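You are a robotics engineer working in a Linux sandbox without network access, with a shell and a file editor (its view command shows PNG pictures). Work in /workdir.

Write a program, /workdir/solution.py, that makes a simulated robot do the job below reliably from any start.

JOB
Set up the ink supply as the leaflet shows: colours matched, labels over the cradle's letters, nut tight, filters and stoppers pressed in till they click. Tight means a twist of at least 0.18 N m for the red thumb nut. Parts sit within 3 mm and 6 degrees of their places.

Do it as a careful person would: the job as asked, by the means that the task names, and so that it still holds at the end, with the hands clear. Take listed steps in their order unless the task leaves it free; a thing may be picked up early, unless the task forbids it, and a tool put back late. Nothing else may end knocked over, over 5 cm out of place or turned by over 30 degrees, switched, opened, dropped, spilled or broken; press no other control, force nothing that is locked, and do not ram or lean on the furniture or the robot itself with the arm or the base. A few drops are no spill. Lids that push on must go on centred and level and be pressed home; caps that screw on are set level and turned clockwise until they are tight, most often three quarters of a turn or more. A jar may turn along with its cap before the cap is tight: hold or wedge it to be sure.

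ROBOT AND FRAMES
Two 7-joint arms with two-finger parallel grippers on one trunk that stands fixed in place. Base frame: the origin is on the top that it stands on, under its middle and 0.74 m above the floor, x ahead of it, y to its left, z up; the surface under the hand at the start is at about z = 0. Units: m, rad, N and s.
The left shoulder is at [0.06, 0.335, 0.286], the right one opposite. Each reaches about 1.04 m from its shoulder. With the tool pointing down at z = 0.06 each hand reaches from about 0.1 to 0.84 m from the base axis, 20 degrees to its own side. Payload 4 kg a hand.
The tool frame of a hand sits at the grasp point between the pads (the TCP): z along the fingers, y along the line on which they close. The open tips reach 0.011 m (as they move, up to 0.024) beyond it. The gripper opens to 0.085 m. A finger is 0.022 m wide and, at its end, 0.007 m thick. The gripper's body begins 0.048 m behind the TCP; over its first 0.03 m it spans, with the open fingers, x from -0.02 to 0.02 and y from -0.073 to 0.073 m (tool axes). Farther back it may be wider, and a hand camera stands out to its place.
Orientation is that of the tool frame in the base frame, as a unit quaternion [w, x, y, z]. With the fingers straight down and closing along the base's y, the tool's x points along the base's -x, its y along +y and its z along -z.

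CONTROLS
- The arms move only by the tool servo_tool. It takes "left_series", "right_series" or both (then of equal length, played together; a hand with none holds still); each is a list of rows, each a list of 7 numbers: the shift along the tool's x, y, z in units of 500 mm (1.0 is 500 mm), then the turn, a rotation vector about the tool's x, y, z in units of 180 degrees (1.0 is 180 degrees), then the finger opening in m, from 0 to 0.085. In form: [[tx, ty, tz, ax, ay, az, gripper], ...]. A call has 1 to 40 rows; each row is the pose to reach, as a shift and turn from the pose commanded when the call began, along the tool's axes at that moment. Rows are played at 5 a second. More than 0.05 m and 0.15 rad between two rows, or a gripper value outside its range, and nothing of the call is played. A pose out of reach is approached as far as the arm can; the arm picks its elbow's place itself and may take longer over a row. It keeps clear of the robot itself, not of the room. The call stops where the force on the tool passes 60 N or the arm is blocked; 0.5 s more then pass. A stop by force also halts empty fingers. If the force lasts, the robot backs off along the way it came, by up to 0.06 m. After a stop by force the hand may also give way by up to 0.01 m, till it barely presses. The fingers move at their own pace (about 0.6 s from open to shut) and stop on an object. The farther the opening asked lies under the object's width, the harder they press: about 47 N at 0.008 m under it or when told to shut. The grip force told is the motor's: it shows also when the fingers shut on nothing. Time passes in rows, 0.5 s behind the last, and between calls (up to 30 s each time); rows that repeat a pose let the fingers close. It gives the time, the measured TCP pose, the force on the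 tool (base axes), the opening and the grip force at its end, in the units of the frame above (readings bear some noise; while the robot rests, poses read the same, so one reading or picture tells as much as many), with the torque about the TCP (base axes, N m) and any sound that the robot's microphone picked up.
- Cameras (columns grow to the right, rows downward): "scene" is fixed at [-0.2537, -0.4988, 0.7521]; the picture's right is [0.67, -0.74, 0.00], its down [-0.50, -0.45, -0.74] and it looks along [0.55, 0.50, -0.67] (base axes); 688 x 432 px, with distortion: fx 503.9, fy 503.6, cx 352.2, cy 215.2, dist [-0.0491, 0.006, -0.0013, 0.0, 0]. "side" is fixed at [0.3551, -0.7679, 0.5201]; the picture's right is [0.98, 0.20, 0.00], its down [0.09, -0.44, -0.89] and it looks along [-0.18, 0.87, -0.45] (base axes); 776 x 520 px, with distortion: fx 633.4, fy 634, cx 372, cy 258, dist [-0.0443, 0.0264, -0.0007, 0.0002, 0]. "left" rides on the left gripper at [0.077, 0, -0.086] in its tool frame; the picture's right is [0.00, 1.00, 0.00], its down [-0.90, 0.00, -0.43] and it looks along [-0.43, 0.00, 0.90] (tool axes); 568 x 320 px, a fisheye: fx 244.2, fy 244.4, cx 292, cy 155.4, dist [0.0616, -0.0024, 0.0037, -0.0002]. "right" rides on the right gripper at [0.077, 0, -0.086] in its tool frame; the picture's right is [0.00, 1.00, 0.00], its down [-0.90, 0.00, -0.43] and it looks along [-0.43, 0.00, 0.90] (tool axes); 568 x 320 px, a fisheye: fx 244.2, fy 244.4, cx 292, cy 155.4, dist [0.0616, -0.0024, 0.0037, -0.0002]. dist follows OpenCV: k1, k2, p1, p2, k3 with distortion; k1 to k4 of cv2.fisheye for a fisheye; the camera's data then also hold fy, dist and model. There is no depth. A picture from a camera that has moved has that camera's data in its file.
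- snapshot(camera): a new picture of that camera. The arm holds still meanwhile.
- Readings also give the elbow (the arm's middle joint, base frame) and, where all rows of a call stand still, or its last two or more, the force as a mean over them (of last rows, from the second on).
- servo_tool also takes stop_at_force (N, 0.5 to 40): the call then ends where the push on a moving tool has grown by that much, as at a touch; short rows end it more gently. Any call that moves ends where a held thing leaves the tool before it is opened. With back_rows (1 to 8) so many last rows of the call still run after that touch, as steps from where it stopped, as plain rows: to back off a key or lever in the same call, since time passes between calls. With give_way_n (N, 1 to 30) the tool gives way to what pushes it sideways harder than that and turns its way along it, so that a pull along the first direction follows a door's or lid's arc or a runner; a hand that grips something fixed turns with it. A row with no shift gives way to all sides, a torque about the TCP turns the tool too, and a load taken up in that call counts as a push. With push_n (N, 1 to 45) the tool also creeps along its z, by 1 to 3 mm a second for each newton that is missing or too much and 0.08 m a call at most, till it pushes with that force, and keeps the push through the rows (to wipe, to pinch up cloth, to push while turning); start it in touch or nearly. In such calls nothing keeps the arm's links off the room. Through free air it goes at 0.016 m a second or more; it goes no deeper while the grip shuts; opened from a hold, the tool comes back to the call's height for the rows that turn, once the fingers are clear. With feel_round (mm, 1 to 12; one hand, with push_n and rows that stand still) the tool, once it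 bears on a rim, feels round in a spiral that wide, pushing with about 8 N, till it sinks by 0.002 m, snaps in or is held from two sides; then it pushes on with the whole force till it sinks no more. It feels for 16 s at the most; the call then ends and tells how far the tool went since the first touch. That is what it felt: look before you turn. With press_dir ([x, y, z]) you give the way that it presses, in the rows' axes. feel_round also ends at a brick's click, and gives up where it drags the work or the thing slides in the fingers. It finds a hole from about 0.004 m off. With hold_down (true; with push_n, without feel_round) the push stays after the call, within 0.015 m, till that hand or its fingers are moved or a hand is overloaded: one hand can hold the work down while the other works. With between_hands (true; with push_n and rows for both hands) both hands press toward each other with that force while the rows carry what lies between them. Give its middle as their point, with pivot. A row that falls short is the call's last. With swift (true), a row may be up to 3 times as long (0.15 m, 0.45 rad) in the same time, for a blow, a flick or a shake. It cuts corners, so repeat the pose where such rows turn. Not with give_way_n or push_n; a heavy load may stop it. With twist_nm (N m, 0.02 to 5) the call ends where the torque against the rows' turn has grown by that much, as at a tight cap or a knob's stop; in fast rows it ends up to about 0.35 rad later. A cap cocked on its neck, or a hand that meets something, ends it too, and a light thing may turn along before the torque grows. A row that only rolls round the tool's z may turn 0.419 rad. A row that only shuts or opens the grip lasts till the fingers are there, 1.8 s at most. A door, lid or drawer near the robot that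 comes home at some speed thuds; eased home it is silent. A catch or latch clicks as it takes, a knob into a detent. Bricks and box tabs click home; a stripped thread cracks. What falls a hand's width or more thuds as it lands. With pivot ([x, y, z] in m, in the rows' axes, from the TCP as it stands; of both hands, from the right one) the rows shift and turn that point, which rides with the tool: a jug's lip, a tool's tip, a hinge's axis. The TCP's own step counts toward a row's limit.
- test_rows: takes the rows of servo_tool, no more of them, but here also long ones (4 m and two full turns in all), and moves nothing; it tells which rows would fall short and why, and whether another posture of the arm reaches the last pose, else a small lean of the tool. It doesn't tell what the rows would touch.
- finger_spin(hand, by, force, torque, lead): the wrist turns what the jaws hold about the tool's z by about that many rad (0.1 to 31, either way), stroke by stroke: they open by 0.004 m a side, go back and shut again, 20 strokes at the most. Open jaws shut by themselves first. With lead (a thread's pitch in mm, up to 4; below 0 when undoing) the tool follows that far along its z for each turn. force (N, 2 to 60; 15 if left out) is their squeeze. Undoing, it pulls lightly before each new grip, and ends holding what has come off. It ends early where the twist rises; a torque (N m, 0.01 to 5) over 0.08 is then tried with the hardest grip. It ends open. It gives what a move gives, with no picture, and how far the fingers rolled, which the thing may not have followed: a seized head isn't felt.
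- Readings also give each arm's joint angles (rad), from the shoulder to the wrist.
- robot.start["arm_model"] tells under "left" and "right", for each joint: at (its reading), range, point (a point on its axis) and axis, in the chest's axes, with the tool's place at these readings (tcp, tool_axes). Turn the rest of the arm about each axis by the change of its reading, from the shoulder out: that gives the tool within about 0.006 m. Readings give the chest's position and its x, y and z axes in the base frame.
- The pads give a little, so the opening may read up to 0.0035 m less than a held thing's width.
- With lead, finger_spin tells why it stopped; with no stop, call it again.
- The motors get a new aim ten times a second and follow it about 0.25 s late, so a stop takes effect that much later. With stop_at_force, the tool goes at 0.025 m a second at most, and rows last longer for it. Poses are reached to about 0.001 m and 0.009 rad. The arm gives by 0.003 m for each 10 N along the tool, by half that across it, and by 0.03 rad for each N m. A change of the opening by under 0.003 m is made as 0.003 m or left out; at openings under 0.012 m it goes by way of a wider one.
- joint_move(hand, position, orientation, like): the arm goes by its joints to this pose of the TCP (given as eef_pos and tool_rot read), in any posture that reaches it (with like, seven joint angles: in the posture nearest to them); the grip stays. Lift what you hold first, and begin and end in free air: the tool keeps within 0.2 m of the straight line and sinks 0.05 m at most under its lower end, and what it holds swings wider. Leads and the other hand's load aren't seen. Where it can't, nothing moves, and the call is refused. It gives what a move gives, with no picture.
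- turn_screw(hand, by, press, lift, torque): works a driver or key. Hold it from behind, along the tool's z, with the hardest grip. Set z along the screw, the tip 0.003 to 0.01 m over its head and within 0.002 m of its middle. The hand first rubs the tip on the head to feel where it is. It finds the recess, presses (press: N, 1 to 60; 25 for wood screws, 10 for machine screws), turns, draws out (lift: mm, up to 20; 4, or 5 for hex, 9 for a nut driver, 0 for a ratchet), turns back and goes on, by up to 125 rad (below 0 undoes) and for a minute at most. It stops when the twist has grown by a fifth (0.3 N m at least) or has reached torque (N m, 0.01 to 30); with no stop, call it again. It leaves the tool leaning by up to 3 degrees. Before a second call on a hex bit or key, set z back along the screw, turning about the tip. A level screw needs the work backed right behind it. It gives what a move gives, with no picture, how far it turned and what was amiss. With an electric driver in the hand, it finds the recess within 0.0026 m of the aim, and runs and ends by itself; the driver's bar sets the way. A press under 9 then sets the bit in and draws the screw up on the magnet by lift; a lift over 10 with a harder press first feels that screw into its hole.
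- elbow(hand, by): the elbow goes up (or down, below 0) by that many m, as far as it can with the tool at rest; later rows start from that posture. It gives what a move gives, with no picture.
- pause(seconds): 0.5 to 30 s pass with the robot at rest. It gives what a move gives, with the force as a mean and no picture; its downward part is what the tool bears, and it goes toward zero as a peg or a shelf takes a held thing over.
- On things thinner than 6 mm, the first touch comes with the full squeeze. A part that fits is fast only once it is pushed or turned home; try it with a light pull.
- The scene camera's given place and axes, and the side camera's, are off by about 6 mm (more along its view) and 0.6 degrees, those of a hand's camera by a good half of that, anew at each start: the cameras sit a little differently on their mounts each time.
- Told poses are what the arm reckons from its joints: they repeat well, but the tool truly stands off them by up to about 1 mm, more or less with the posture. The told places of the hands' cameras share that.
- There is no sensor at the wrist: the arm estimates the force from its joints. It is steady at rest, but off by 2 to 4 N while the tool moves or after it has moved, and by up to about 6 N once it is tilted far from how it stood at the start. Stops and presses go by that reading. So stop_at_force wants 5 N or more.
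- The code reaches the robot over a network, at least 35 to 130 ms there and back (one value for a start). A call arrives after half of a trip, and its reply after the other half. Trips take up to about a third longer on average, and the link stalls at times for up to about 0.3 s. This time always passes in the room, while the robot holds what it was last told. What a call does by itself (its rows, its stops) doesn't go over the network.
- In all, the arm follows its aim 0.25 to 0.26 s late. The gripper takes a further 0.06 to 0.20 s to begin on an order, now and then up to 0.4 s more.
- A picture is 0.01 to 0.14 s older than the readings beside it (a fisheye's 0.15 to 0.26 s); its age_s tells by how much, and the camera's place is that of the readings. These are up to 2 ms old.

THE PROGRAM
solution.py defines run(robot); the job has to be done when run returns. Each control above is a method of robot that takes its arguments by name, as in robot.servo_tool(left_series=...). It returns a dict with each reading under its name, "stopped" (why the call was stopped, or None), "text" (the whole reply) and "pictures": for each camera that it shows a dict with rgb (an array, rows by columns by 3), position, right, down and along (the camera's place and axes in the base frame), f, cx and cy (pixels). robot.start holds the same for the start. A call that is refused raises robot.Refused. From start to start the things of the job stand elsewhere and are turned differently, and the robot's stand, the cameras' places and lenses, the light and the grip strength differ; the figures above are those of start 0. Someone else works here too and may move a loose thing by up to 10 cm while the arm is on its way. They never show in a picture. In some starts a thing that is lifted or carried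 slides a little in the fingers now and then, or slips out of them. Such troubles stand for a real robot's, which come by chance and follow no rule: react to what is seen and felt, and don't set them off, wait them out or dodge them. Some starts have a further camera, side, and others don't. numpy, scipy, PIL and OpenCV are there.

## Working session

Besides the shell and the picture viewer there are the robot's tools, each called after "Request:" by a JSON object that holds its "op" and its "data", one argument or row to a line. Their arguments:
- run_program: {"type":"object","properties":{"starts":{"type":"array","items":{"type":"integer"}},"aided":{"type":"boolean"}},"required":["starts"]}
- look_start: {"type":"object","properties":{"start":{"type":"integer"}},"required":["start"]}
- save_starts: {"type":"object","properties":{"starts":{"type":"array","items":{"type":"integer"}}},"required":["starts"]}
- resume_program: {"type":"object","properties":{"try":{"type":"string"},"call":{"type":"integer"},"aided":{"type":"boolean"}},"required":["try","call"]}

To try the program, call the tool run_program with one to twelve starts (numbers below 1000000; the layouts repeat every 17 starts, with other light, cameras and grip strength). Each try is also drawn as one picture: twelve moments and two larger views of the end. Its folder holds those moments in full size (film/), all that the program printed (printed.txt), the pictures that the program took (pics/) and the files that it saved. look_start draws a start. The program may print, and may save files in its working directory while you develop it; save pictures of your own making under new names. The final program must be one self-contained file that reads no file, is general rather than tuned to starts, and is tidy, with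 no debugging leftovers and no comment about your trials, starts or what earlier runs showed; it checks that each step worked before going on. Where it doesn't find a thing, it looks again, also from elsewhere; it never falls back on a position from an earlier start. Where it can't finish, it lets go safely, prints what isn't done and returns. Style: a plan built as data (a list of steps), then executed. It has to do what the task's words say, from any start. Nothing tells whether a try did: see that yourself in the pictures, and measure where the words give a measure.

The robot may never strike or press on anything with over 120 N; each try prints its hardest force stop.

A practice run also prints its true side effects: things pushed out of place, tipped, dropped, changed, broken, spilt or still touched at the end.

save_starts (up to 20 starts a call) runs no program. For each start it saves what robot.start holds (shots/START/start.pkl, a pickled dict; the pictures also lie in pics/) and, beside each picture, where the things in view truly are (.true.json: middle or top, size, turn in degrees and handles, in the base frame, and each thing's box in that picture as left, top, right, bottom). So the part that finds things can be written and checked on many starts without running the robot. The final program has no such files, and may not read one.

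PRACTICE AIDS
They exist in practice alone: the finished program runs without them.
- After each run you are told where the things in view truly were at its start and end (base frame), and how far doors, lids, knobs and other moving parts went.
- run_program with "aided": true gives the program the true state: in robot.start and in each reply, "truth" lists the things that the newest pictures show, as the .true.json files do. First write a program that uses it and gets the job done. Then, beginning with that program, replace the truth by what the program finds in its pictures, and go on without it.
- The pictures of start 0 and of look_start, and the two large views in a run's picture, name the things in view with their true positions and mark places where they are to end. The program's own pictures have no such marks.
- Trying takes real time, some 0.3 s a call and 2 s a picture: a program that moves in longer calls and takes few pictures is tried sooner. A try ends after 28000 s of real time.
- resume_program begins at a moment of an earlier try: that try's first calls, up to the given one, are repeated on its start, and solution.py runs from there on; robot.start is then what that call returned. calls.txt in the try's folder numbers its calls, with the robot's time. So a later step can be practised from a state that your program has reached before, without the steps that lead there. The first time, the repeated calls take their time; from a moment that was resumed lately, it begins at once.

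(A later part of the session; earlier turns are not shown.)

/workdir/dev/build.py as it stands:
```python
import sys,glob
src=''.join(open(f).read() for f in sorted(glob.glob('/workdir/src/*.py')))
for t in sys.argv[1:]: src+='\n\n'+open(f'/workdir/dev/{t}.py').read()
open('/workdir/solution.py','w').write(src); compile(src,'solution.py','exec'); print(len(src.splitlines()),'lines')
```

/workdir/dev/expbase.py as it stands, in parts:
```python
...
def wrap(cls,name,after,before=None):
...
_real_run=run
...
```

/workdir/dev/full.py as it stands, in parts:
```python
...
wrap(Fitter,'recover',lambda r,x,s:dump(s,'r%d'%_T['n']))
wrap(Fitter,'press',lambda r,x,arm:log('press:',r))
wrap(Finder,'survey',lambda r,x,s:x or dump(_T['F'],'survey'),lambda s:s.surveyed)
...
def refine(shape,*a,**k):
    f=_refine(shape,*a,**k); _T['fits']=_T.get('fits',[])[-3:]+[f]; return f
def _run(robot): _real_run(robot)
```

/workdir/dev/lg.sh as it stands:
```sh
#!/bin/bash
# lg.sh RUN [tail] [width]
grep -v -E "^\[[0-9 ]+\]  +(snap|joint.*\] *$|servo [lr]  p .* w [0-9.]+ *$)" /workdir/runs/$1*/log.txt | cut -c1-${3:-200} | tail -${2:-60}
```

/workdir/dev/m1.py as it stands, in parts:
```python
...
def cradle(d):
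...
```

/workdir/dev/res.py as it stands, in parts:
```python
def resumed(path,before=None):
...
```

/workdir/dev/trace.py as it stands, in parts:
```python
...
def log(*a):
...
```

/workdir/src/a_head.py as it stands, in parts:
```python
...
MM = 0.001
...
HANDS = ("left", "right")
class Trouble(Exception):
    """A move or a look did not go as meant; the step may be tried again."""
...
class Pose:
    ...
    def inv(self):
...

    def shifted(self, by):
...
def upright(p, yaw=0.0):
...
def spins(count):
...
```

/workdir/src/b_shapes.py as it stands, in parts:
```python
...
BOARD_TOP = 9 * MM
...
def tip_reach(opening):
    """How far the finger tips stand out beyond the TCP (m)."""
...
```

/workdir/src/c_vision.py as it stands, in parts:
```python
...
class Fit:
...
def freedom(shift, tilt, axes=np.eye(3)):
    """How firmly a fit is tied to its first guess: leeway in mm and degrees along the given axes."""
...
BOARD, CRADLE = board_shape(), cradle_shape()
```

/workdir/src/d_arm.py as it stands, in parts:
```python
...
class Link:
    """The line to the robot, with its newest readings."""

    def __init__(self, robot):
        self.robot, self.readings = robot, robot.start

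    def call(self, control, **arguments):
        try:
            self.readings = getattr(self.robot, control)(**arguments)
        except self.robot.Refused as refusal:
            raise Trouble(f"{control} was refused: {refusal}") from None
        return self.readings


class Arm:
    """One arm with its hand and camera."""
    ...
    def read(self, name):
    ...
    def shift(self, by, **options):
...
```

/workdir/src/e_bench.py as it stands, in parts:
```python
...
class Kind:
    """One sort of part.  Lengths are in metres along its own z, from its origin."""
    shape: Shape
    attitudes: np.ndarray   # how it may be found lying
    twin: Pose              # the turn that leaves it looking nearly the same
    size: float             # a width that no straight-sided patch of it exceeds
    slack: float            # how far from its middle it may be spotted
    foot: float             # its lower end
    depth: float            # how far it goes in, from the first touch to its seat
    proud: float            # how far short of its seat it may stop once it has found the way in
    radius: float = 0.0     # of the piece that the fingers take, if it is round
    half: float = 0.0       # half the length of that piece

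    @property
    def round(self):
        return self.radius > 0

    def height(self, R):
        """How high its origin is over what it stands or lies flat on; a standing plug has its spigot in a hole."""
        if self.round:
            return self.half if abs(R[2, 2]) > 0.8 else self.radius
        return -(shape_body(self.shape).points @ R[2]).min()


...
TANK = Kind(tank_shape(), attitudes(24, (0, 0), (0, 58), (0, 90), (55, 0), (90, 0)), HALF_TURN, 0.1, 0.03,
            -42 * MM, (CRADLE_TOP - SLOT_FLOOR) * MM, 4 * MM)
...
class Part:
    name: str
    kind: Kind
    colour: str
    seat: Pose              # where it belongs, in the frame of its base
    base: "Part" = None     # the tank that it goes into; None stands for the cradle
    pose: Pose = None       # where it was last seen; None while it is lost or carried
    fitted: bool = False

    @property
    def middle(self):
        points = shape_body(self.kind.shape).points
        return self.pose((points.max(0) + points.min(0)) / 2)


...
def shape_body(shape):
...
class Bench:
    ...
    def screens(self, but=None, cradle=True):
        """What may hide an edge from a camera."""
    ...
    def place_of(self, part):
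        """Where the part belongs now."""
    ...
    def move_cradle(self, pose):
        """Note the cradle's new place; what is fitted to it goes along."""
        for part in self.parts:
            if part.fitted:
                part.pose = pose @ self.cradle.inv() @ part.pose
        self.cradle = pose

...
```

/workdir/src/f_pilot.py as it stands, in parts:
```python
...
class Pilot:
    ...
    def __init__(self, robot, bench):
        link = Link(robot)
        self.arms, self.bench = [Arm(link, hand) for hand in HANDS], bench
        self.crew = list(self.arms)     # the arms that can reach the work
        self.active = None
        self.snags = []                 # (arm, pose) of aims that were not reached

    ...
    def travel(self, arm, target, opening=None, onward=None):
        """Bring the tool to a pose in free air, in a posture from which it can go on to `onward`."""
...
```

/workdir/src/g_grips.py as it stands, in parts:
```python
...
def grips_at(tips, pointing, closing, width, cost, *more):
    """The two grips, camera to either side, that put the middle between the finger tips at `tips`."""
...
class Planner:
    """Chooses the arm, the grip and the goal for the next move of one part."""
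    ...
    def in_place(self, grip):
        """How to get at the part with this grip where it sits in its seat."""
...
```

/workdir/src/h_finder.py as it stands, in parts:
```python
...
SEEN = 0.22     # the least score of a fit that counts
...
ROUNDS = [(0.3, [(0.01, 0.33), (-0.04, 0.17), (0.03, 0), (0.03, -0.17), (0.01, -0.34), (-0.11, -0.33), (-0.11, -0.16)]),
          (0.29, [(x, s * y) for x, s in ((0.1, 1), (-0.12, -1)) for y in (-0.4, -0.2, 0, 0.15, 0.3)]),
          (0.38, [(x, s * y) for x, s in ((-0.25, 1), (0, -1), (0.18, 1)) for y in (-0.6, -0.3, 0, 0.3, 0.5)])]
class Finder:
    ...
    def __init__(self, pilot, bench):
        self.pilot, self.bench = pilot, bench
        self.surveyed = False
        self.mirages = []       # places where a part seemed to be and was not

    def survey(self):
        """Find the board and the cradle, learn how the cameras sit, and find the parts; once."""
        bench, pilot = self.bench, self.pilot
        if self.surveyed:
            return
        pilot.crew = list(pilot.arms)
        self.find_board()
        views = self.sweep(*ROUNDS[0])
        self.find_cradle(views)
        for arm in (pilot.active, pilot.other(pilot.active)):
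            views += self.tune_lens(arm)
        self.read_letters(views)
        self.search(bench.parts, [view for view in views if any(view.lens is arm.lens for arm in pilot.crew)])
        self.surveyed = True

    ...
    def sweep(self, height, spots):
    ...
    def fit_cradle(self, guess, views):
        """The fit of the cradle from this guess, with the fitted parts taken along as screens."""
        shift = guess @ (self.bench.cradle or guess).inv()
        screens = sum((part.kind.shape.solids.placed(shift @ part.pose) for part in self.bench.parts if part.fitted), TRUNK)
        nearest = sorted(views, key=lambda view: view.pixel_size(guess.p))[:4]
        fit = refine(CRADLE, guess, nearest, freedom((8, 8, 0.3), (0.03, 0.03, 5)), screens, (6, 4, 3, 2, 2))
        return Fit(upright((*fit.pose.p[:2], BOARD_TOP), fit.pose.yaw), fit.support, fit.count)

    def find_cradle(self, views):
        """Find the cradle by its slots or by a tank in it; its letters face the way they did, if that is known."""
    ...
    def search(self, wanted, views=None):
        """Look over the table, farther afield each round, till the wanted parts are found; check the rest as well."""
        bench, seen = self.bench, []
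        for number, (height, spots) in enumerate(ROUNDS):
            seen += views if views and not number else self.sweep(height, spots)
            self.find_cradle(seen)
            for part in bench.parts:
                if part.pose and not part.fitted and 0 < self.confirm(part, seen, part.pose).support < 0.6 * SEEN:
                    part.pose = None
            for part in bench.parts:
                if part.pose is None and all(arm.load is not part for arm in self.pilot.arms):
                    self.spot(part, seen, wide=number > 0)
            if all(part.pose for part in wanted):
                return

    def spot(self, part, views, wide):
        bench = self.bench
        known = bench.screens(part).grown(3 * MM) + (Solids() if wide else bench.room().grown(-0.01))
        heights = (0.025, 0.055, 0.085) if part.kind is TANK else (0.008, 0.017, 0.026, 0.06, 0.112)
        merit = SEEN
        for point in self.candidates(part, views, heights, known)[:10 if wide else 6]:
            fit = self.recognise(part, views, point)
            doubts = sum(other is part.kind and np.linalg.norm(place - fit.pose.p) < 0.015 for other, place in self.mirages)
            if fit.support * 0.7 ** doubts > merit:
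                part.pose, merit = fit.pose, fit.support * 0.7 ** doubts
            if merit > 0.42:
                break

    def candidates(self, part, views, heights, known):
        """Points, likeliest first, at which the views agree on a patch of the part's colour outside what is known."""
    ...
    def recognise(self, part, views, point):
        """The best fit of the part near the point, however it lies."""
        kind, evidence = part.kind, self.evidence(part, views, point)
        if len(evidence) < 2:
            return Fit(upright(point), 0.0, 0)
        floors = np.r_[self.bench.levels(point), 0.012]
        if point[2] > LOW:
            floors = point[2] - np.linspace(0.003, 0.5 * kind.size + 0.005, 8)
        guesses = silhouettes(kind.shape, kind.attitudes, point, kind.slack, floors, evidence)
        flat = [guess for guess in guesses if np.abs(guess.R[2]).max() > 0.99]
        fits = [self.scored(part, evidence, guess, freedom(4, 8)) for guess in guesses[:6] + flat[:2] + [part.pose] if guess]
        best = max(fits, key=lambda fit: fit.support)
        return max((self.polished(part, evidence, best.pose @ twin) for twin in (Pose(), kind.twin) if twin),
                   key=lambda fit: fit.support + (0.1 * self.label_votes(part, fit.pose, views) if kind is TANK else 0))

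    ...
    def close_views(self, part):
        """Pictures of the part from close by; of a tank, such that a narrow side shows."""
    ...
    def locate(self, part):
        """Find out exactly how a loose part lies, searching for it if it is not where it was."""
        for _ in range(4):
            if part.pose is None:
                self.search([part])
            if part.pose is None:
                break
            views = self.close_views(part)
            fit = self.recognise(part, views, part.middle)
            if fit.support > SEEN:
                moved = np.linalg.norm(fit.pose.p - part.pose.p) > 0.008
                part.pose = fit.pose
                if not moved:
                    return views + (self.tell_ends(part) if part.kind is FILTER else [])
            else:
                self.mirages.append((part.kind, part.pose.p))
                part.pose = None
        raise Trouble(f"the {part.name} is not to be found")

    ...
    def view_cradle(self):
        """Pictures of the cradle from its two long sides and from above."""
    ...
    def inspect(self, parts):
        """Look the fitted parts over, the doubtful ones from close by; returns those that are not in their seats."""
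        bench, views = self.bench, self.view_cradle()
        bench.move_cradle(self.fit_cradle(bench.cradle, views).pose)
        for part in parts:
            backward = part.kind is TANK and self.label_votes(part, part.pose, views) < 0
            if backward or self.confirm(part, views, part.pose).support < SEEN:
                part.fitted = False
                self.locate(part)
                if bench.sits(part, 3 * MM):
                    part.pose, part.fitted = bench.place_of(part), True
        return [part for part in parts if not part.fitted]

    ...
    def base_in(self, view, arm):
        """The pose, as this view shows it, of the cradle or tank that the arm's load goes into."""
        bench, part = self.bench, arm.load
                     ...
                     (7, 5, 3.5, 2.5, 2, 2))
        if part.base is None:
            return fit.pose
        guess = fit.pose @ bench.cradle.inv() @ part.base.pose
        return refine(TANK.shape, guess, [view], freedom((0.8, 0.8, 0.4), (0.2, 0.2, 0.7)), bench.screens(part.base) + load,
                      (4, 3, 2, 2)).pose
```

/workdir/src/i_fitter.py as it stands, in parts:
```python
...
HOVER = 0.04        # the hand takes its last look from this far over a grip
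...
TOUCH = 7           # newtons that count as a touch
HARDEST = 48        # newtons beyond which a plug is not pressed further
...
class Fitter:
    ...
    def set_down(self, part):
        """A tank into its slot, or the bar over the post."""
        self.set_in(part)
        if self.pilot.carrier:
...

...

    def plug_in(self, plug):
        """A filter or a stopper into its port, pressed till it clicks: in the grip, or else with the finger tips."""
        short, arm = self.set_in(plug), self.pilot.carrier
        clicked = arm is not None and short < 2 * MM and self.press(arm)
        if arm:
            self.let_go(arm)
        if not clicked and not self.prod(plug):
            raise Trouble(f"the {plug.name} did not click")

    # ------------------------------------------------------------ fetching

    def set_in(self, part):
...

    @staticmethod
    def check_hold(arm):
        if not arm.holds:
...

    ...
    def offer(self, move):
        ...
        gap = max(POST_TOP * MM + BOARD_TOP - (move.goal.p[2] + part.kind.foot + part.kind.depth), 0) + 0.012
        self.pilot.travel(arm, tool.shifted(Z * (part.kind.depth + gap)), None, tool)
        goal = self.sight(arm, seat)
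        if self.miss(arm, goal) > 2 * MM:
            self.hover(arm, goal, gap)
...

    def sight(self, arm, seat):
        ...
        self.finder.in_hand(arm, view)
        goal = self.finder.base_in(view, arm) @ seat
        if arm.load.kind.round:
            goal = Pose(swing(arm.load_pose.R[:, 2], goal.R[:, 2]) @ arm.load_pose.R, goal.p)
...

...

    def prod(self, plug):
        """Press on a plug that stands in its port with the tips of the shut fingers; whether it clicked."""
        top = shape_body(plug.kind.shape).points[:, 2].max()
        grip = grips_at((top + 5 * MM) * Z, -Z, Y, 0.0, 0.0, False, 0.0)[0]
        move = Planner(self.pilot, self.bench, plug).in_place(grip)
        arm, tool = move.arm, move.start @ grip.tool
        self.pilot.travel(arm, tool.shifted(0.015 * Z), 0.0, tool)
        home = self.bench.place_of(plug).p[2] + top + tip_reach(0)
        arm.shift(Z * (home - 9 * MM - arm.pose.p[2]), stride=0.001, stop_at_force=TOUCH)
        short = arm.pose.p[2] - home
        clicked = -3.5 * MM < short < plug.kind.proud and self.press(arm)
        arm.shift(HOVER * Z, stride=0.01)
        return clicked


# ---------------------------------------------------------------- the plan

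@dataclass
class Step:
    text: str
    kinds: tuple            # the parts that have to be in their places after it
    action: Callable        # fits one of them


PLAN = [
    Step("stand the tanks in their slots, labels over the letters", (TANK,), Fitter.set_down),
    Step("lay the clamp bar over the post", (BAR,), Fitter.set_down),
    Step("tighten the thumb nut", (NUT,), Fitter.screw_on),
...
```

```bash
cd /workdir && python3 - <<'E'
from dev.sub import sub
sub('d_arm.py','''    """The line to the robot, with its newest readings."""

    def __init__(self, robot):
        self.robot, self.readings = robot, robot.start
''','''    """The line to the robot, with its newest readings and the number of clicks heard so far."""

    def __init__(self, robot):
        self.robot, self.readings, self.clicks = robot, robot.start, 0
''','''from None
        return self.readings
''','''from None
        self.clicks += any(word in (self.readings.get("heard") or "") for word in ("snap", "click"))
        return self.readings
''','''    @property
    def width(self):''','''    @property
    def force(self):
        return self.read("ft_force")

    @property
    def width(self):''')
sub('f_pilot.py','''        link = Link(robot)
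        self.arms, self.bench = [Arm(link, hand) for hand in HANDS], bench
''','''        self.link, self.bench = Link(robot), bench
        self.arms = [Arm(self.link, hand) for hand in HANDS]
''')
s=open('src/i_fitter.py').read()
a=s.index('    def plug_in(self, plug):'); b=s.index('    # ------------------------------------------------------------ fetching')
s=s[:a]+'''    def plug_in(self, plug):
        """A filter or a stopper into its port, and pressed till it clicks."""
        clicks = self.pilot.link.clicks
        self.set_down(plug)
        self.prod(plug)
        if self.pilot.link.clicks == clicks:
            raise Trouble(f"the {plug.name} did not click")

'''+s[b:]
a=s.index('    @staticmethod\n    def press(arm):'); b=s.index('# ---------------------------------------------------------------- the plan')
s=s[:a]+'''    def prod(self, plug):
        """Press on a plug that stands in its port with the tips of the shut fingers."""
        top, clicks = shape_body(plug.kind.shape).points[:, 2].max(), self.pilot.link.clicks
        grip = grips_at((top + 5 * MM) * Z, -Z, Y, 0.0, 0.0, False, 0.0)[0]
        move = Planner(self.pilot, self.bench, plug).in_place(grip)
        arm, tool = move.arm, move.start @ grip.tool
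        self.pilot.travel(arm, tool.shifted(0.015 * Z), 0.0, tool)
        home = self.bench.place_of(plug).p[2] + top + tip_reach(0)
        arm.shift(Z * (home - 9 * MM - arm.pose.p[2]), stride=0.001, stop_at_force=TOUCH)
        if -3.5 * MM < arm.pose.p[2] - home < plug.kind.proud:
            self.press(arm, clicks)
        arm.shift(HOVER * Z, stride=0.01)

    @staticmethod
    def press(arm, clicks):
        """Push harder and harder till there is one more click, giving way sideways; at the hardest, rock a little."""
        aim, bias, rocks = arm.pose.p, arm.force * [1, 1, 0], spins(3) * 3
        while arm.link.clicks == clicks and rocks and np.linalg.norm(aim - arm.pose.p) < 0.05:
            step = -Z if arm.force[2] < HARDEST else rocks.pop()(X)
            step = 2.5 * MM * step + 0.25 * MM * (arm.force - bias) * [1, 1, 0]
            if arm.shift(step, rest=2)["stopped"]:
                return
            aim = aim + step
        arm.shift(arm.pose.p - aim, stride=0.004)


'''+s[b:]
open('src/i_fitter.py','w').write(s)
sub('i_fitter.py','''        """A tank into its slot, or the bar over the post."""''','''        """A tank into its slot, the bar over the post, or a plug loosely into its port."""''',
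'''        goal = self.finder.base_in(view, arm) @ seat
''','''        goal = self.finder.base_in(view, arm) @ seat
''')
sub('h_finder.py','''        if part.base is None:
            return fit.pose
        guess = fit.pose @ bench.cradle.inv() @ part.base.pose
        return refine(TANK.shape, guess, [view], freedom((0.8, 0.8, 0.4), (0.2, 0.2, 0.7)), bench.screens(part.base) + load,
                      (4, 3, 2, 2)).pose''','''        cradle = fit
        if part.base:
            fit = refine(TANK.shape, fit.pose @ bench.cradle.inv() @ part.base.pose, [view],
                         freedom((0.8, 0.8, 0.4), (0.2, 0.2, 0.7)), bench.screens(part.base) + load, (4, 3, 2, 2))
        if fit.support < 0.33:
            self.cradle_moved = True
            raise Trouble(f"the seat of the {part.name} is not where it was")
        self.note_cradle(cradle)
        return fit.pose''',
'''        self.surveyed = False
''','''        self.surveyed = False
        self.cradle_moved = False
''',
'''        """Find the board and the cradle, learn how the cameras sit, and find the parts; once."""
        bench, pilot = self.bench, self.pilot
        if self.surveyed:
            return
''','''        """Find the board and the cradle, learn how the cameras sit, and find the parts; later only a moved cradle."""
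        bench, pilot = self.bench, self.pilot
        if self.cradle_moved:
            self.find_cradle(self.sweep(*ROUNDS[0]))
            self.note_cradle(self.fit_cradle(bench.cradle, self.view_cradle()))
            self.cradle_moved = False
        if self.surveyed:
            return
''',
'''        fit = refine(CRADLE, guess, nearest, freedom((8, 8, 0.3), (0.03, 0.03, 5)), screens, (6, 4, 3, 2, 2))
        return Fit(upright((*fit.pose.p[:2], BOARD_TOP), fit.pose.yaw), fit.support, fit.count)
''','''        return refine(CRADLE, guess, nearest, freedom((8, 8, 0.3), (0.03, 0.03, 5)), screens, (6, 4, 3, 2, 2))

    def note_cradle(self, fit):
        """Follow the small shifts of the cradle, by a fit that is well borne out."""
        if fit.support > 0.4 and fit.count > 100:
            self.bench.move_cradle(fit.pose)
''',
'''            views = self.close_views(part)
            fit = self.recognise(part, views, part.middle)
''','''            views = self.close_views(part)
            if np.linalg.norm(part.pose.p - self.bench.cradle.p) < 0.16:
                self.note_cradle(self.fit_cradle(self.bench.cradle, views))
            fit = self.recognise(part, views, part.middle)
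''',
'''        bench.move_cradle(self.fit_cradle(bench.cradle, views).pose)
        for part in parts:''','''        self.note_cradle(self.fit_cradle(bench.cradle, views))
        for part in parts:''',
'''            seen += views if views and not number else self.sweep(height, spots)
''','''            seen += views if views and not number else self.sweep(height, spots)
            seen += [] if views or number else self.view_cradle()
''',
'''        merit = SEEN
        for point in self.candidates(part, views, heights, known)[:10 if wide else 6]:
''','''        merit, points = SEEN, self.candidates(part, views, heights, known)[:10 if wide else 6]
        for point in [bench.place_of(part).p + Z * 2 * MM] * part.offered + points:
''',
'''guesses[:6] + flat[:2] + [part.pose] if guess]''','''guesses[:6] + flat[:2] + known if guess]''',
'''        flat = [guess for guess in guesses if np.abs(guess.R[2]).max() > 0.99]
''','''        flat = [guess for guess in guesses if np.abs(guess.R[2]).max() > 0.99]
        known = [part.pose, part.offered and self.bench.place_of(part)]
''')
sub('e_bench.py','''    fitted: bool = False
''','''    offered: bool = False   # whether it has been brought to its seat yet
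    fitted: bool = False
''','''        """Note the cradle's new place; what is fitted to it goes along."""
''','''        """Note the cradle's new place on the board; what is fitted to it goes along."""
        pose = upright((*pose.p[:2], BOARD_TOP), pose.yaw)
''')
sub('i_fitter.py','''        self.pilot.travel(arm, tool.shifted(Z * (part.kind.depth + gap)), None, tool)
''','''        self.pilot.travel(arm, tool.shifted(Z * (part.kind.depth + gap)), None, tool)
        part.offered = True
''')
sub('dev/full.py',"wrap(Fitter,'press',lambda r,x,arm:log('press:',r))","wrap(Fitter,'press',lambda r,x,arm,c:log('press:',arm.link.clicks-c))",
"def _run(robot): _real_run(robot)","""class Cut(Exception): pass
def _cut(r,x,s,w,v=None):
    _T['searches']=_T.get('searches',0)+(_T['dt']>0)
    _T['lost']=_T.get('lost',0)+any(p.pose is None for p in w)
    if _T['lost']>=2 or _T['searches']>9: raise Cut('too many searches')
wrap(Finder,'search',_cut)
def _cut2(r,x,s):
    if _T['clock']>4500 or sum(s.setbacks.values())>16: raise Cut('too long')
wrap(Fitter,'recover',_cut2)
def _run(robot): _real_run(robot)""")
E
grep -n "move_cradle" src/*.py; cat > dev/exp11.py <<'E'
_run=resumed('/workdir/runs/025_start20/s_p7.pkl')
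E
python3 dev/build.py trace expbase full dbg res exp11
```

```text
src/e_bench.py:174:    def move_cradle(self, pose):
src/h_finder.py:84:            self.bench.move_cradle(fit.pose)
src/h_finder.py:98:        bench.move_cradle(best.pose)
2304 lines
```

```bash
cd /workdir && python3 - <<'E'
from dev.sub import sub
sub('i_fitter.py','''        self.prod(plug)
        if self.pilot.link.clicks == clicks:
''','''        if self.pilot.link.clicks == clicks and not self.prod(plug):
''','''with the tips of the shut fingers."""''','''with the tips of the shut fingers; whether it clicked."""''',
'''            self.press(arm, clicks)
        arm.shift(HOVER * Z, stride=0.01)
''','''            self.press(arm, clicks)
        arm.shift(HOVER * Z, stride=0.01)
        return arm.link.clicks > clicks
''')
E
python3 dev/build.py trace expbase full dbg res exp11
```

```text
2304 lines
```

Request:
{"op": "resume_program", "data": {
  "try": "025_start20",
  "call": 422,
  "aided": true
}}

```text
start 20: the program ran to its end; ended at 1885 s after 376 calls; force stops 0; side effects: none; picture: runs/026_start20/film.png
truly, at the start (base frame, m): ink tank cradle middle [0.449, -0.117, 0.068], turned 80.0 degrees; cyan ink tank middle [0.401, 0.155, 0.057], turned 85.0 degrees; magenta ink tank middle [0.31, 0.071, 0.057], turned 136.0 degrees; yellow ink tank middle [0.448, 0.042, 0.057], turned -132.0 degrees; black ink tank middle [0.31, 0.005, 0.057], turned 81.0 degrees; clamp bar middle [0.475, -0.36, 0.023], turned -90.0 degrees; cyan stopper middle [0.201, -0.336, 0.007], turned 27.0 degrees; air filter middle [0.319, -0.128, 0.017], turned 162.0 degrees; magenta stopper middle [0.285, -0.486, 0.007], turned 29.0 degrees; air filter middle [0.437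, -0.3, 0.017], turned 96.0 degrees; yellow stopper middle [0.242, -0.428, 0.016], turned 142.0 degrees; air filter middle [0.378, -0.367, 0.017], turned -52.0 degrees; black stopper middle [0.224, -0.505, 0.007], turned -120.0 degrees; air filter middle [0.384, -0.432, 0.017], turned 171.0 degrees; red thumb nut middle [0.355, -0.174, 0.017], turned 46.0 degrees; ink supply leaflet middle [0.634, -0.157, 0.133], turned -91.0 degrees
truly, at the end (base frame, m): ink tank cradle middle [0.45, -0.117, 0.068], turned 80.0 degrees; cyan ink tank middle [0.438, -0.187, 0.069], turned 80.0 degrees; magenta ink tank middle [0.445, -0.15, 0.069], turned 81.0 degrees; yellow ink tank middle [0.455, -0.082, 0.069], turned 80.0 degrees; black ink tank middle [0.463, -0.045, 0.069], turned 80.0 degrees; clamp bar middle [0.45, -0.116, 0.111], turned -99.0 degrees; cyan stopper middle [0.454, -0.19, 0.119], turned -38.0 degrees; air filter middle [0.44, -0.08, 0.122], turned -179.0 degrees; magenta stopper middle [0.46, -0.153, 0.12], turned -35.0 degrees; air filter middle [0.423, -0.185, 0.121], turned -90.0 degrees; yellow stopper middle [0.47, -0.085, 0.12], turned -12.0 degrees; air filter middle [0.447, -0.043, 0.122], turned 134.0 degrees; black stopper middle [0.478, -0.048, 0.12], turned -48.0 degrees; air filter middle [0.429, -0.148, 0.122], turned -180.0 degrees; red thumb nut middle [0.45, -0.117, 0.124], turned 91.0 degrees; yellow t-shirt middle [0.321, -0.781, 0.038], its own corners (two of the hem, then the upper outer ends) [[0.225, -0.813, 0.007], [0.317, -0.816, 0.005], [0.39, -0.853, 0.008], [0.287, -0.686, 0.005]], the middle of its top edge [0.416, -0.741, 0.015], 23% lying open
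```

```bash
cd /workdir && bash dev/lg.sh 026 150 200; cat runs/026_start20/printed.txt
```

```text
[448 1160] base_in ['0.71/267', '0.68/110'] moved [-0.32  1.16 -0.13] [ 0.43  0.   -0.65] load rel [ 0.27 -0.07 11.18] mm [ 0.79 -1.04 90.74] deg
[454 1170]    servo l {'stop_at_force': 7} p [419.5 -77.8 137.6] F [ 2. -1.  1.] w 15.6  {'stopped': 'stopped in row 13 (left hand): FORCE; the '} 
[454 1170] lower: short 1.3
[461 1188]    servo l {'stop_at_force': 7} p [438.9 -81.4 158.3] F [0. 1. 2.] w 0.0  {'stopped': 'stopped in row 28 (left hand): FORCE; the '} 
[468 1197]    servo l  p [439.2 -82.  156.2] F [-2.  2. 24.] w 0.0  {'heard': 'snap'} 
[469 1198] press: 1
[470 1200] FITTED filter of the yellow tank
[470 1200] DUMPED p8 call 470
[482 1222] located filter of the magenta tank [ 384.2  -429.52   17.14] z[-0.99  0.16 -0.  ] yaw -91.4 ERR [0.6 1.4 0.1] tilt 91/90
[482 1222] plan 7s filter of the magenta tank right cost 5.9 final 0 lean 90 w 16.0+12 goal [325.86  31.18  17.  ] z[-0.81 -0.59  0.  ] yaw 36.0
[486 1236] confirm filter of the magenta tank 0.61 n 131 moved [ 0.28 -0.17 -0.06] [-0.04 -0.21 -0.43] ERR [0.9 1.2 0.1] tilt 91/90
[488 1239]    servo r {'stop_at_force': 7} p [ 384.7 -430.3   36. ] F [ 0. -1.  1.] w 28.4   
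[490 1243]    servo r {'stop_at_force': 25} p [ 384.9 -430.6   77.4] F [-0.  0. -2.] w 15.6   
[494 1252]    servo r {'stop_at_force': 7} p [326.5  31.2  36.9] F [-0. -0.  5.] w 15.6   
[504 1268] located filter of the magenta tank [325.78  31.52  17.36] z[-0.79 -0.61 -0.  ] yaw 126.0 ERR [0.1 0.8 0.4] tilt 91/90
[504 1268] plan 1s filter of the magenta tank left cost 2.8 final 1 lean 41 w 16.0+12 goal [ 427.27 -149.62  122.04] z[-0.01  0.01  1.  ] yaw 170.6
[512 1291] confirm filter of the magenta tank 0.64 n 140 moved [-0.58 -0.59 -0.04] [ 0.12 -0.16 -0.18] ERR [-0.5  0.2  0.3] tilt 91/90
[514 1294]    servo l {'stop_at_force': 7} p [313.7  22.   36.1] F [ 1. -1.  1.] w 27.9   
[516 1299]    servo l {'stop_at_force': 25} p [313.8  22.1  75.9] F [ 1. -2. -1.] w 15.6   
[519 1305]   REFUSED joint_move it found no way there; nothing moved {'position': array([ 0.41, -0.15,  0.19]), 'orientation': array([ 0.35,  0.07,  0.93, -0.04]), 'like': array([ 1.25,  0.59,  0.  , 
[519 1305]   REFUSED joint_move it found no way there; nothing moved {'position': array([ 0.34, -0.3 ,  0.22]), 'orientation': array([ 0.39,  0.41,  0.81, -0.17]), 'like': array([ 1.38,  0.6 ,  0.13, 
[524 1314] in_hand 0.66 n 94 moved [0.34 0.08 1.22] [-0.03  4.91  0.03] ERR [ 0.1 -0.7 -0.3] tilt 1/4
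[524 1314] base_in ['0.73/210', '0.62/141'] moved [ 1.53  0.36 -0.12] [ 0.26 -0.08 -0.68] load rel [-0.54  0.05 26.17] mm [ 4.04 -3.96 90.67] deg
[525 1316]    servo l {'stop_at_force': 7} p [ 408.2 -146.3  146.7] F [ 1. -1. -0.] w 15.6   
[526 1316] in_hand 0.64 n 94 moved [ 0.21 -0.02 -0.14] [ 0.04  0.59 -0.04] ERR [ 0.2 -0.6 -0.3] tilt 4/1
[526 1316] base_in ['0.72/259', '0.63/118'] moved [ 0.37  0.56 -0.1 ] [ 0.28 -0.04 -0.98] load rel [-0.81  0.09 10.92] mm [ 0.61 -0.02 90.99] deg
[531 1325]    servo l {'stop_at_force': 7} p [ 407.7 -146.1  136.9] F [ 2. -1.  0.] w 15.6  {'stopped': 'stopped in row 14 (left hand): FORCE; the '} 
[531 1325] lower: short 1.3
[538 1344]    servo l {'stop_at_force': 7} p [ 428.5 -149.6  158.1] F [-2.  0.  2.] w 0.0  {'stopped': 'stopped in row 26 (left hand): FORCE; the '} 
[547 1354]    servo l  p [ 429.1 -150.1  156.2] F [-3.  2. 29.] w 0.0  {'heard': 'snap'} 
[548 1356] press: 1
[549 1358] FITTED filter of the magenta tank
[549 1358] DUMPED p9 call 549
[560 1383] fit_cradle 0.66 [-0.08  1.5   0.77]
[560 1383] confirm filter of the black tank 0.57 n 364 moved [1.27 0.45 0.3 ] [-0.59 -0.2  -0.2 ] ERR [ 1.1  0.8 -0.2] tilt 0/0
[560 1383] confirm filter of the cyan tank 0.64 n 364 moved [ 0.31 -0.    0.17] [-0.21 -0.03 -0.06] ERR [-0.9  0.8  0.5] tilt 0/1
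[560 1383] confirm filter of the yellow tank 0.47 n 362 moved [0.35 0.58 0.12] [-0.28 -0.03 -0.03] ERR [ 0.8  0.9 -0.3] tilt 0/1
[560 1383] confirm filter of the magenta tank 0.48 n 362 moved [ 0.69  0.04 -0.06] [ 0.03  0.09 -0.04] ERR [-0.4  1.3 -0.4] tilt 0/1
[560 1383] inspect: missed []
[565 1404] located black stopper [ 223.86 -506.61    7.29] z[-0.39 -0.92 -0.  ] yaw 157.1 ERR [1.2 1.6 0.3] tilt 91/90
[565 1404] plan 6s black stopper right cost 6.7 final 0 lean 75 w 14.2+12 goal [325.86  31.18  16.1 ] z[-0.81  0.59  0.  ] yaw -36.0
[569 1423] confirm black stopper 0.60 n 107 moved [-0.34 -0.33 -0.07] [-0.02  0.01 -2.15] ERR [1.  1.2 0.2] tilt 91/90
[571 1426]    servo r {'stop_at_force': 7} p [ 221.3 -513.9   30.4] F [-0. -0.  2.] w 26.8   
[573 1431]    servo r {'stop_at_force': 25} p [ 221.3 -514.    70.3] F [ 1.  1. -1.] w 13.6   
[574 1432]   REFUSED joint_move it found no way there; nothing moved {'position': array([ 0.67, -0.44,  0.32]), 'orientation': array([0.25, 0.88, 0.1 , 0.39]), 'like': array([ 0.44,  0.35,  0.58,  1.9
[575 1435]   REFUSED joint_move it found no way there; nothing moved {'position': array([ 0.67, -0.44,  0.32]), 'orientation': array([0.25, 0.88, 0.1 , 0.39]), 'like': array([ 0.44,  0.35,  0.58,  1.9
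[580 1451]    servo r {'stop_at_force': 7} p [319.8  35.8  39.3] F [-2.  1.  3.] w 13.6   
[586 1458] located black stopper [324.93  31.88  16.34] z[-0.8  0.6 -0. ] yaw 59.5 ERR [0.7 0.8 0.3] tilt 91/90
[586 1458] plan 1s black stopper right cost 2.2 final 1 lean 33 w 14.2+12 goal [476.73 -47.88 122.99] z[-0.   -0.01  1.  ] yaw -39.6
[588 1462] confirm black stopper 0.52 n 104 moved [ 0.2   0.37 -0.14] [-0.02 -0.02  0.09] ERR [0.9 1.2 0.2] tilt 91/90
[590 1466]    servo r {'stop_at_force': 7} p [312.5  41.1  33.4] F [-2.  2. -0.] w 26.0   
[592 1470]    servo r {'stop_at_force': 25} p [312.3  41.1  74.7] F [-3.  1. -2.] w 14.1   
[597 1479] in_hand 0.71 n 68 moved [-0.26 -0.11  0.92] [-0.26 -0.3   0.17] ERR [ 0.   1.3 -0.1] tilt 1/1
[597 1479] base_in ['0.67/175', '0.57/163'] moved [-1.13  0.84  0.08] [-0.12  0.24 -0.02] load rel [-0.53  0.12 26.94] mm [  -0.02    0.35 -120.01] deg
[598 1481]    servo r {'stop_at_force': 7} p [490.4 -59.2 150.4] F [0. 1. 2.] w 14.1   
[599 1481] in_hand 0.74 n 68 moved [-0.12  0.03  0.25] [ 0.02  0.31 -0.01] ERR [0.1 1.3 0.2] tilt 2/1
[599 1481] base_in ['0.66/223', '0.59/143'] moved [0.27 0.39 0.04] [-0.15  0.25  0.29] load rel [ 0.57  0.43 11.27] mm [  -0.24   -0.35 -120.25] deg
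[603 1489]    servo r {'stop_at_force': 7} p [491.1 -60.2 139.3] F [1. 0. 3.] w 14.1  {'stopped': 'stopped in row 13 (right hand): FORCE; the'} 
[603 1489] lower: short 0.4
[607 1500]    servo r {'stop_at_force': 7} p [475.2 -48.4 154.5] F [-1.  0.  2.] w 0.0  {'stopped': 'stopped in row 25 (right hand): FORCE; the'} 
[614 1508]    servo r  p [475.7 -48.2 152.7] F [-3. -2. 27.] w 0.0  {'heard': 'snap'} 
[615 1510] press: 1
[616 1511] FITTED black stopper
[616 1511] DUMPED p10 call 616
[625 1530] located cyan stopper [ 204.22 -333.52    7.37] z[ 0.89  0.46 -0.  ] yaw 146.0 ERR [0.1 0.9 0.4] tilt 91/90
[625 1530] plan 1s cyan stopper right cost 3.6 final 1 lean 41 w 14.2+12 goal [ 452.09 -189.79  122.95] z[-0.01 -0.01  1.  ] yaw -39.8
[634 1554] confirm cyan stopper 0.57 n 106 moved [0.51 0.18 0.02] [-0.07  0.13 -0.32] ERR [0.6 1.1 0.4] tilt 91/90
[636 1557]    servo r {'stop_at_force': 7} p [ 216.8 -327.5   27.1] F [-1.  2.  1.] w 26.0   
[638 1562]    servo r {'stop_at_force': 25} p [ 216.5 -327.1   67.1] F [ 1.  2. -3.] w 14.1   
[641 1567]   REFUSED joint_move it found no way there; nothing moved {'position': array([ 0.63, -0.02,  0.35]), 'orientation': array([-0.45,  0.67, -0.56,  0.15]), 'like': array([ 0.2 ,  0.32, -0.34, 
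[643 1571]   REFUSED joint_move it found no way there; nothing moved {'position': array([ 0.33, -0.15,  0.36]), 'orientation': array([ 0.,  1., -0.,  0.]), 'like': array([ 0.59,  0.03,  0.  ,  1.66,  
[643 1571]   REFUSED joint_move it found no way there; nothing moved {'position': array([0.44, 0.06, 0.37]), 'orientation': array([-0.38,  0.91, -0.18,  0.05]), 'like': array([ 0.4 ,  0.17, -0.16,  1.
[649 1582] in_hand 0.64 n 70 moved [ 0.25 -0.08  1.54] [-0.04  2.55  0.04] ERR [ 0.1  1.3 -0.1] tilt 2/3
[649 1582] base_in ['0.57/263', '0.54/177'] moved [-0.42  1.3  -0.31] [-0.05  0.34 -0.3 ] load rel [-0.76  0.15 27.48] mm [  -3.24   -2.03 -119.61] deg
[650 1584]    servo r {'stop_at_force': 7} p [ 468.1 -201.7  147. ] F [1. 1. 2.] w 14.1   
[651 1584] in_hand 0.64 n 70 moved [ 0.01 -0.02  0.09] [-0.05 -0.24  0.05] ERR [0.6 0.7 0.2] tilt 2/1
[651 1584] base_in ['0.64/279', '0.57/171'] moved [-0.42 -0.19  0.22] [-0.08  0.44  0.03] load rel [ 0.59  0.34 10.1 ] mm [   0.2   -0.2 -119.7] deg
[657 1594]    servo r {'stop_at_force': 7} p [ 468.3 -201.8  143.3] F [ 2. -0.  2.] w 14.1  {'stopped': 'stopped in row 7 (right hand): FORCE; the '} 
[657 1594] lower: short 6.4
[658 1598]    servo r {'push_n': 9, 'feel_round': 4, 'press_dir': [0.6910556103100082, 0.01111526489715381, 0.7227161229316315]} p [ 468.6 -203.7  137.3] F [2. 2. 3.] w 14.1  {'stopped': 'stopped in r
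[659 1599]    servo r {'stop_at_force': 7} p [ 468.9 -203.6  137.2] F [2. 2. 3.] w 14.1  {'stopped': 'stopped in row 5 (right hand): FORCE; the '} 
[659 1599] lower: short 0.8
[663 1610]    servo r {'stop_at_force': 7} p [ 452.  -188.7  154.4] F [0. 0. 2.] w 0.0  {'stopped': 'stopped in row 23 (right hand): FORCE; the'} 
[668 1616]    servo r  p [ 452.4 -188.5  152.9] F [-3.  0. 22.] w 0.0  {'heard': 'snap'} 
[669 1617] press: 1
[670 1619] FITTED cyan stopper
[670 1619] DUMPED p11 call 670
[675 1629] located yellow stopper [ 240.77 -423.85   16.59] z[-0.78  0.62  0.  ] yaw -132.7 ERR [0.5 1.  0.6] tilt 91/90
[675 1629] plan 10s yellow stopper right cost 12.8 final 0 lean 118 w 14.2+7 goal [386.    91.04  16.1 ] z[-1.  0.  0.] yaw 0.0
[679 1650] confirm yellow stopper 0.59 n 86 moved [-0.12 -0.66 -0.04] [-0.04 -0.05 -0.54] ERR [0.4 0.3 0.5] tilt 91/90
[681 1653]    servo r {'stop_at_force': 7} p [ 243.4 -426.    40. ] F [2. 2. 1.] w 21.1   
[683 1657]    servo r {'stop_at_force': 25} p [ 243.1 -426.3   79.9] F [ 2.  2. -1.] w 14.1   
[687 1668]    servo r {'stop_at_force': 7} p [389.5  90.8  40.5] F [0. 1. 4.] w 14.1   
[693 1676] located yellow stopper [386.45  91.52  16.61] z[-1.  0. -0.] yaw 11.0 ERR [-0.1  0.5  0.6] tilt 91/90
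[693 1676] plan 2s yellow stopper right cost 6.2 final 1 lean 33 w 14.2+12 goal [469.83 -84.06 123.22] z[-0.    0.01  1.  ] yaw -24.7
[695 1683] confirm yellow stopper 0.61 n 104 moved [ 0.33  0.52 -0.02] [ 0.01 -0.45  1.15] ERR [0.3 1.1 0.6] tilt 91/90
[697 1686]    servo r {'stop_at_force': 7} p [370.8  92.   33.8] F [-2.  0.  0.] w 26.0   
[699 1690]    servo r {'stop_at_force': 25} p [371.4  92.4  74.1] F [-2. -1. -4.] w 14.1   
[704 1701] in_hand 0.77 n 70 moved [-0.63 -0.13  0.87] [-0.1  -0.76  0.06] ERR [-0.4  1.   0. ] tilt 2/1
[704 1701] base_in ['0.65/256', '0.73/168'] moved [-0.49  0.4  -0.17] [0.17 0.12 0.16] load rel [ 0.1  -0.02 27.9 ] mm [   0.29    0.8  -104.91] deg
[705 1703]    servo r {'stop_at_force': 7} p [485.7 -91.1 150.4] F [1. 1. 1.] w 14.1   
[706 1703] in_hand 0.67 n 68 moved [ 0.37  0.05 -0.23] [0.   0.79 0.  ] ERR [ 0.   0.8 -0.2] tilt 2/1
[706 1703] base_in ['0.63/249', '0.73/155'] moved [-0.27  1.58  0.06] [ 0.09  0.14 -0.16] load rel [-0.44 -0.56 10.49] mm [  -0.66   -0.45 -104.63] deg
[709 1708]    servo r {'stop_at_force': 7} p [485.6 -90.3 145.9] F [ 1. -0.  1.] w 14.1  {'stopped': 'stopped in row 8 (right hand): FORCE; the '} 
[709 1708] lower: short 6.3
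[710 1712]    servo r {'push_n': 9, 'feel_round': 4, 'press_dir': [0.5461848112173038, -0.004580245765871668, 0.8376521792153604]} p [485.9 -92.2 140. ] F [2. 0. 2.] w 14.1  {'stopped': 'stopped in ro
[711 1714]    servo r {'stop_at_force': 7} p [486.1 -92.1 140. ] F [2. 0. 2.] w 14.1  {'stopped': 'stopped in row 6 (right hand): FORCE; the '} 
[711 1714] lower: short 0.6
[715 1725]    servo r {'stop_at_force': 7} p [470.6 -84.1 154.5] F [-2.  1.  1.] w 0.0  {'stopped': 'stopped in row 25 (right hand): FORCE; the'} 
[722 1733]    servo r  p [470.  -84.6 153. ] F [-4. -0. 28.] w 0.0  {'heard': 'snap'} 
[723 1735] press: 1
[724 1736] FITTED yellow stopper
[724 1736] DUMPED p12 call 724
[729 1749] located magenta stopper [ 288.59 -483.61    7.62] z[ 0.89  0.45 -0.  ] yaw 124.9 ERR [0.5 0.8 0.6] tilt 91/90
[729 1749] plan 9s magenta stopper right cost 5.0 final 0 lean 50 w 14.2+12 goal [325.86  31.18  16.1 ] z[-0.81  0.59  0.  ] yaw -36.0
[733 1767] confirm magenta stopper 0.77 n 84 moved [ 0.46 -0.34 -0.11] [-0.    0.01 -1.82] ERR [0.9 0.6 0.5] tilt 91/90
[735 1770]    servo r {'stop_at_force': 7} p [ 297.2 -479.9   29.7] F [1. 2. 0.] w 26.4   
[737 1774]    servo r {'stop_at_force': 25} p [ 297.7 -479.7   69.4] F [ 1.  1. -2.] w 14.1   
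[741 1786]    servo r {'stop_at_force': 7} p [317.9  37.2  39.1] F [-2.  1.  4.] w 14.1   
[749 1800] located magenta stopper [326.43  30.92  16.22] z[-0.82  0.57 -0.  ] yaw -127.3 ERR [0.3 0.9 0.2] tilt 91/90
[749 1800] plan 1s magenta stopper right cost 2.4 final 1 lean 33 w 14.2+12 goal [ 458.06 -152.73  123.27] z[-0.01  0.01  1.  ] yaw -24.6
[753 1812] confirm magenta stopper 0.60 n 104 moved [ 0.19  0.37 -0.05] [0.04 0.05 0.48] ERR [0.5 1.3 0.2] tilt 91/90
[755 1815]    servo r {'stop_at_force': 7} p [313.5  40.2  33.5] F [-2.  2.  0.] w 26.4   
[757 1820]    servo r {'stop_at_force': 25} p [313.6  40.2  73.7] F [-3.  1. -3.] w 14.1   
[758 1822]   REFUSED joint_move it found no way there; nothing moved {'position': array([0.58, 0.28, 0.22]), 'orientation': array([-0.4 ,  0.88, -0.17,  0.2 ]), 'like': array([ 0.84,  0.78,  0.01,  1.
[759 1825]   REFUSED joint_move it found no way there; nothing moved {'position': array([0.58, 0.28, 0.22]), 'orientation': array([-0.4 ,  0.88, -0.17,  0.2 ]), 'like': array([ 0.84,  0.78,  0.01,  1.
[764 1835] in_hand 0.63 n 69 moved [0.22 0.18 0.65] [-0.51 -0.44  0.32] ERR [0.7 1.1 0.6] tilt 4/1
[764 1835] base_in ['0.63/243', '0.68/170'] moved [ 0.99  1.06 -0.04] [ 0.29  0.16 -0.17] load rel [-0.98  0.72 27.21] mm [  -0.44    0.92 -104.78] deg
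[765 1837]    servo r {'stop_at_force': 7} p [ 475.1 -159.3  151. ] F [2. 1. 2.] w 14.1   
[766 1837] in_hand 0.59 n 67 moved [0.15 0.13 0.44] [ 0.18  1.44 -0.11] ERR [-0.1  0.5 -0.4] tilt 4/2
[766 1837] base_in ['0.65/241', '0.68/157'] moved [-0.09  1.07 -0.28] [ 0.2   0.19 -0.29] load rel [-0.62 -0.36 10.83] mm [  -1.33   -1.62 -104.75] deg
[770 1845]    servo r {'stop_at_force': 7} p [ 476.  -159.7  140.4] F [1. 1. 3.] w 14.1  {'stopped': 'stopped in row 13 (right hand): FORCE; the'} 
[770 1845] lower: short 0.7
[774 1856]    servo r {'stop_at_force': 7} p [ 458.7 -152.   154.5] F [-1.  2.  4.] w 0.0  {'stopped': 'stopped in row 23 (right hand): FORCE; the'} 
[778 1860]    servo r  p [ 459.1 -151.9  152.8] F [-4.  1. 20.] w 0.0  {'heard': 'snap'} 
[779 1862] press: 1
[780 1863] FITTED magenta stopper
[780 1863] DUMPED p13 call 780
[787 1877] fit_cradle 0.66 [ 0.33 -0.19  0.87]
[787 1877] confirm filter of the black tank 0.59 n 364 moved [1.85 0.78 0.45] [-0.47  0.1  -0.04] ERR [ 1.   1.5 -0.1] tilt 0/0
[787 1877] confirm filter of the cyan tank 0.68 n 363 moved [0.5  0.22 0.24] [ 0.11 -0.18 -0.03] ERR [-0.3  1.4  0.6] tilt 0/1
[787 1877] confirm filter of the yellow tank 0.48 n 362 moved [0.26 0.51 0.26] [-0.05  0.12 -0.05] ERR [ 0.1  1.2 -0.1] tilt 0/1
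[787 1877] confirm filter of the magenta tank 0.51 n 362 moved [0.84 0.6  0.1 ] [ 0.04  0.07 -0.03] ERR [ 0.2  1.2 -0.3] tilt 0/1
[787 1877] confirm black stopper 0.46 n 258 moved [1.57 0.66 0.23] [-0.36 -0.38 -0.22] ERR [ 0.7  1.1 -0.3] tilt 0/1
[787 1877] confirm cyan stopper 0.52 n 258 moved [ 0.23  0.04 -0.31] [-0.46  0.09 -0.1 ] ERR [-0.6  0.8  0.1] tilt 0/0
[787 1877] confirm yellow stopper 0.51 n 241 moved [ 0.23  0.34 -0.25] [ 0.24 -0.63  0.31] ERR [ 1.   0.7 -0.5] tilt 0/1
[787 1877] confirm magenta stopper 0.47 n 237 moved [ 0.76  0.49 -0.52] [-0.24  0.17 -0.13] ERR [ 0.1  0.8 -0.7] tilt 0/1
[787 1877] inspect: missed []
[789 1885] UNDONE []
[789 1885] real time 1147
```

View /workdir/runs/026_start20/film.png

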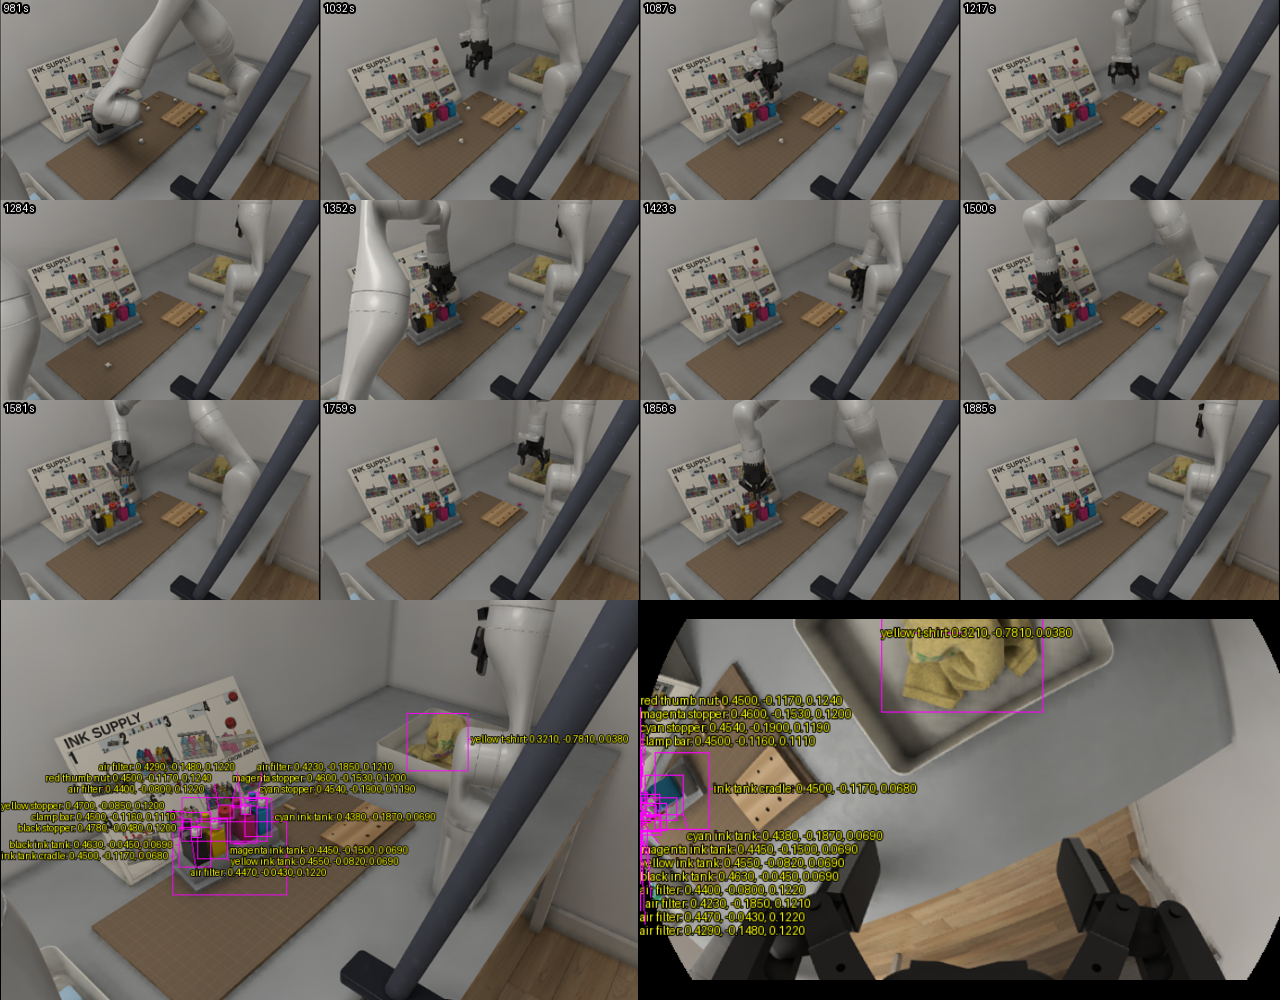

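```bash
cd /workdir && python3 dev/build.py trace expbase full dbg
```

```text
2293 lines
```

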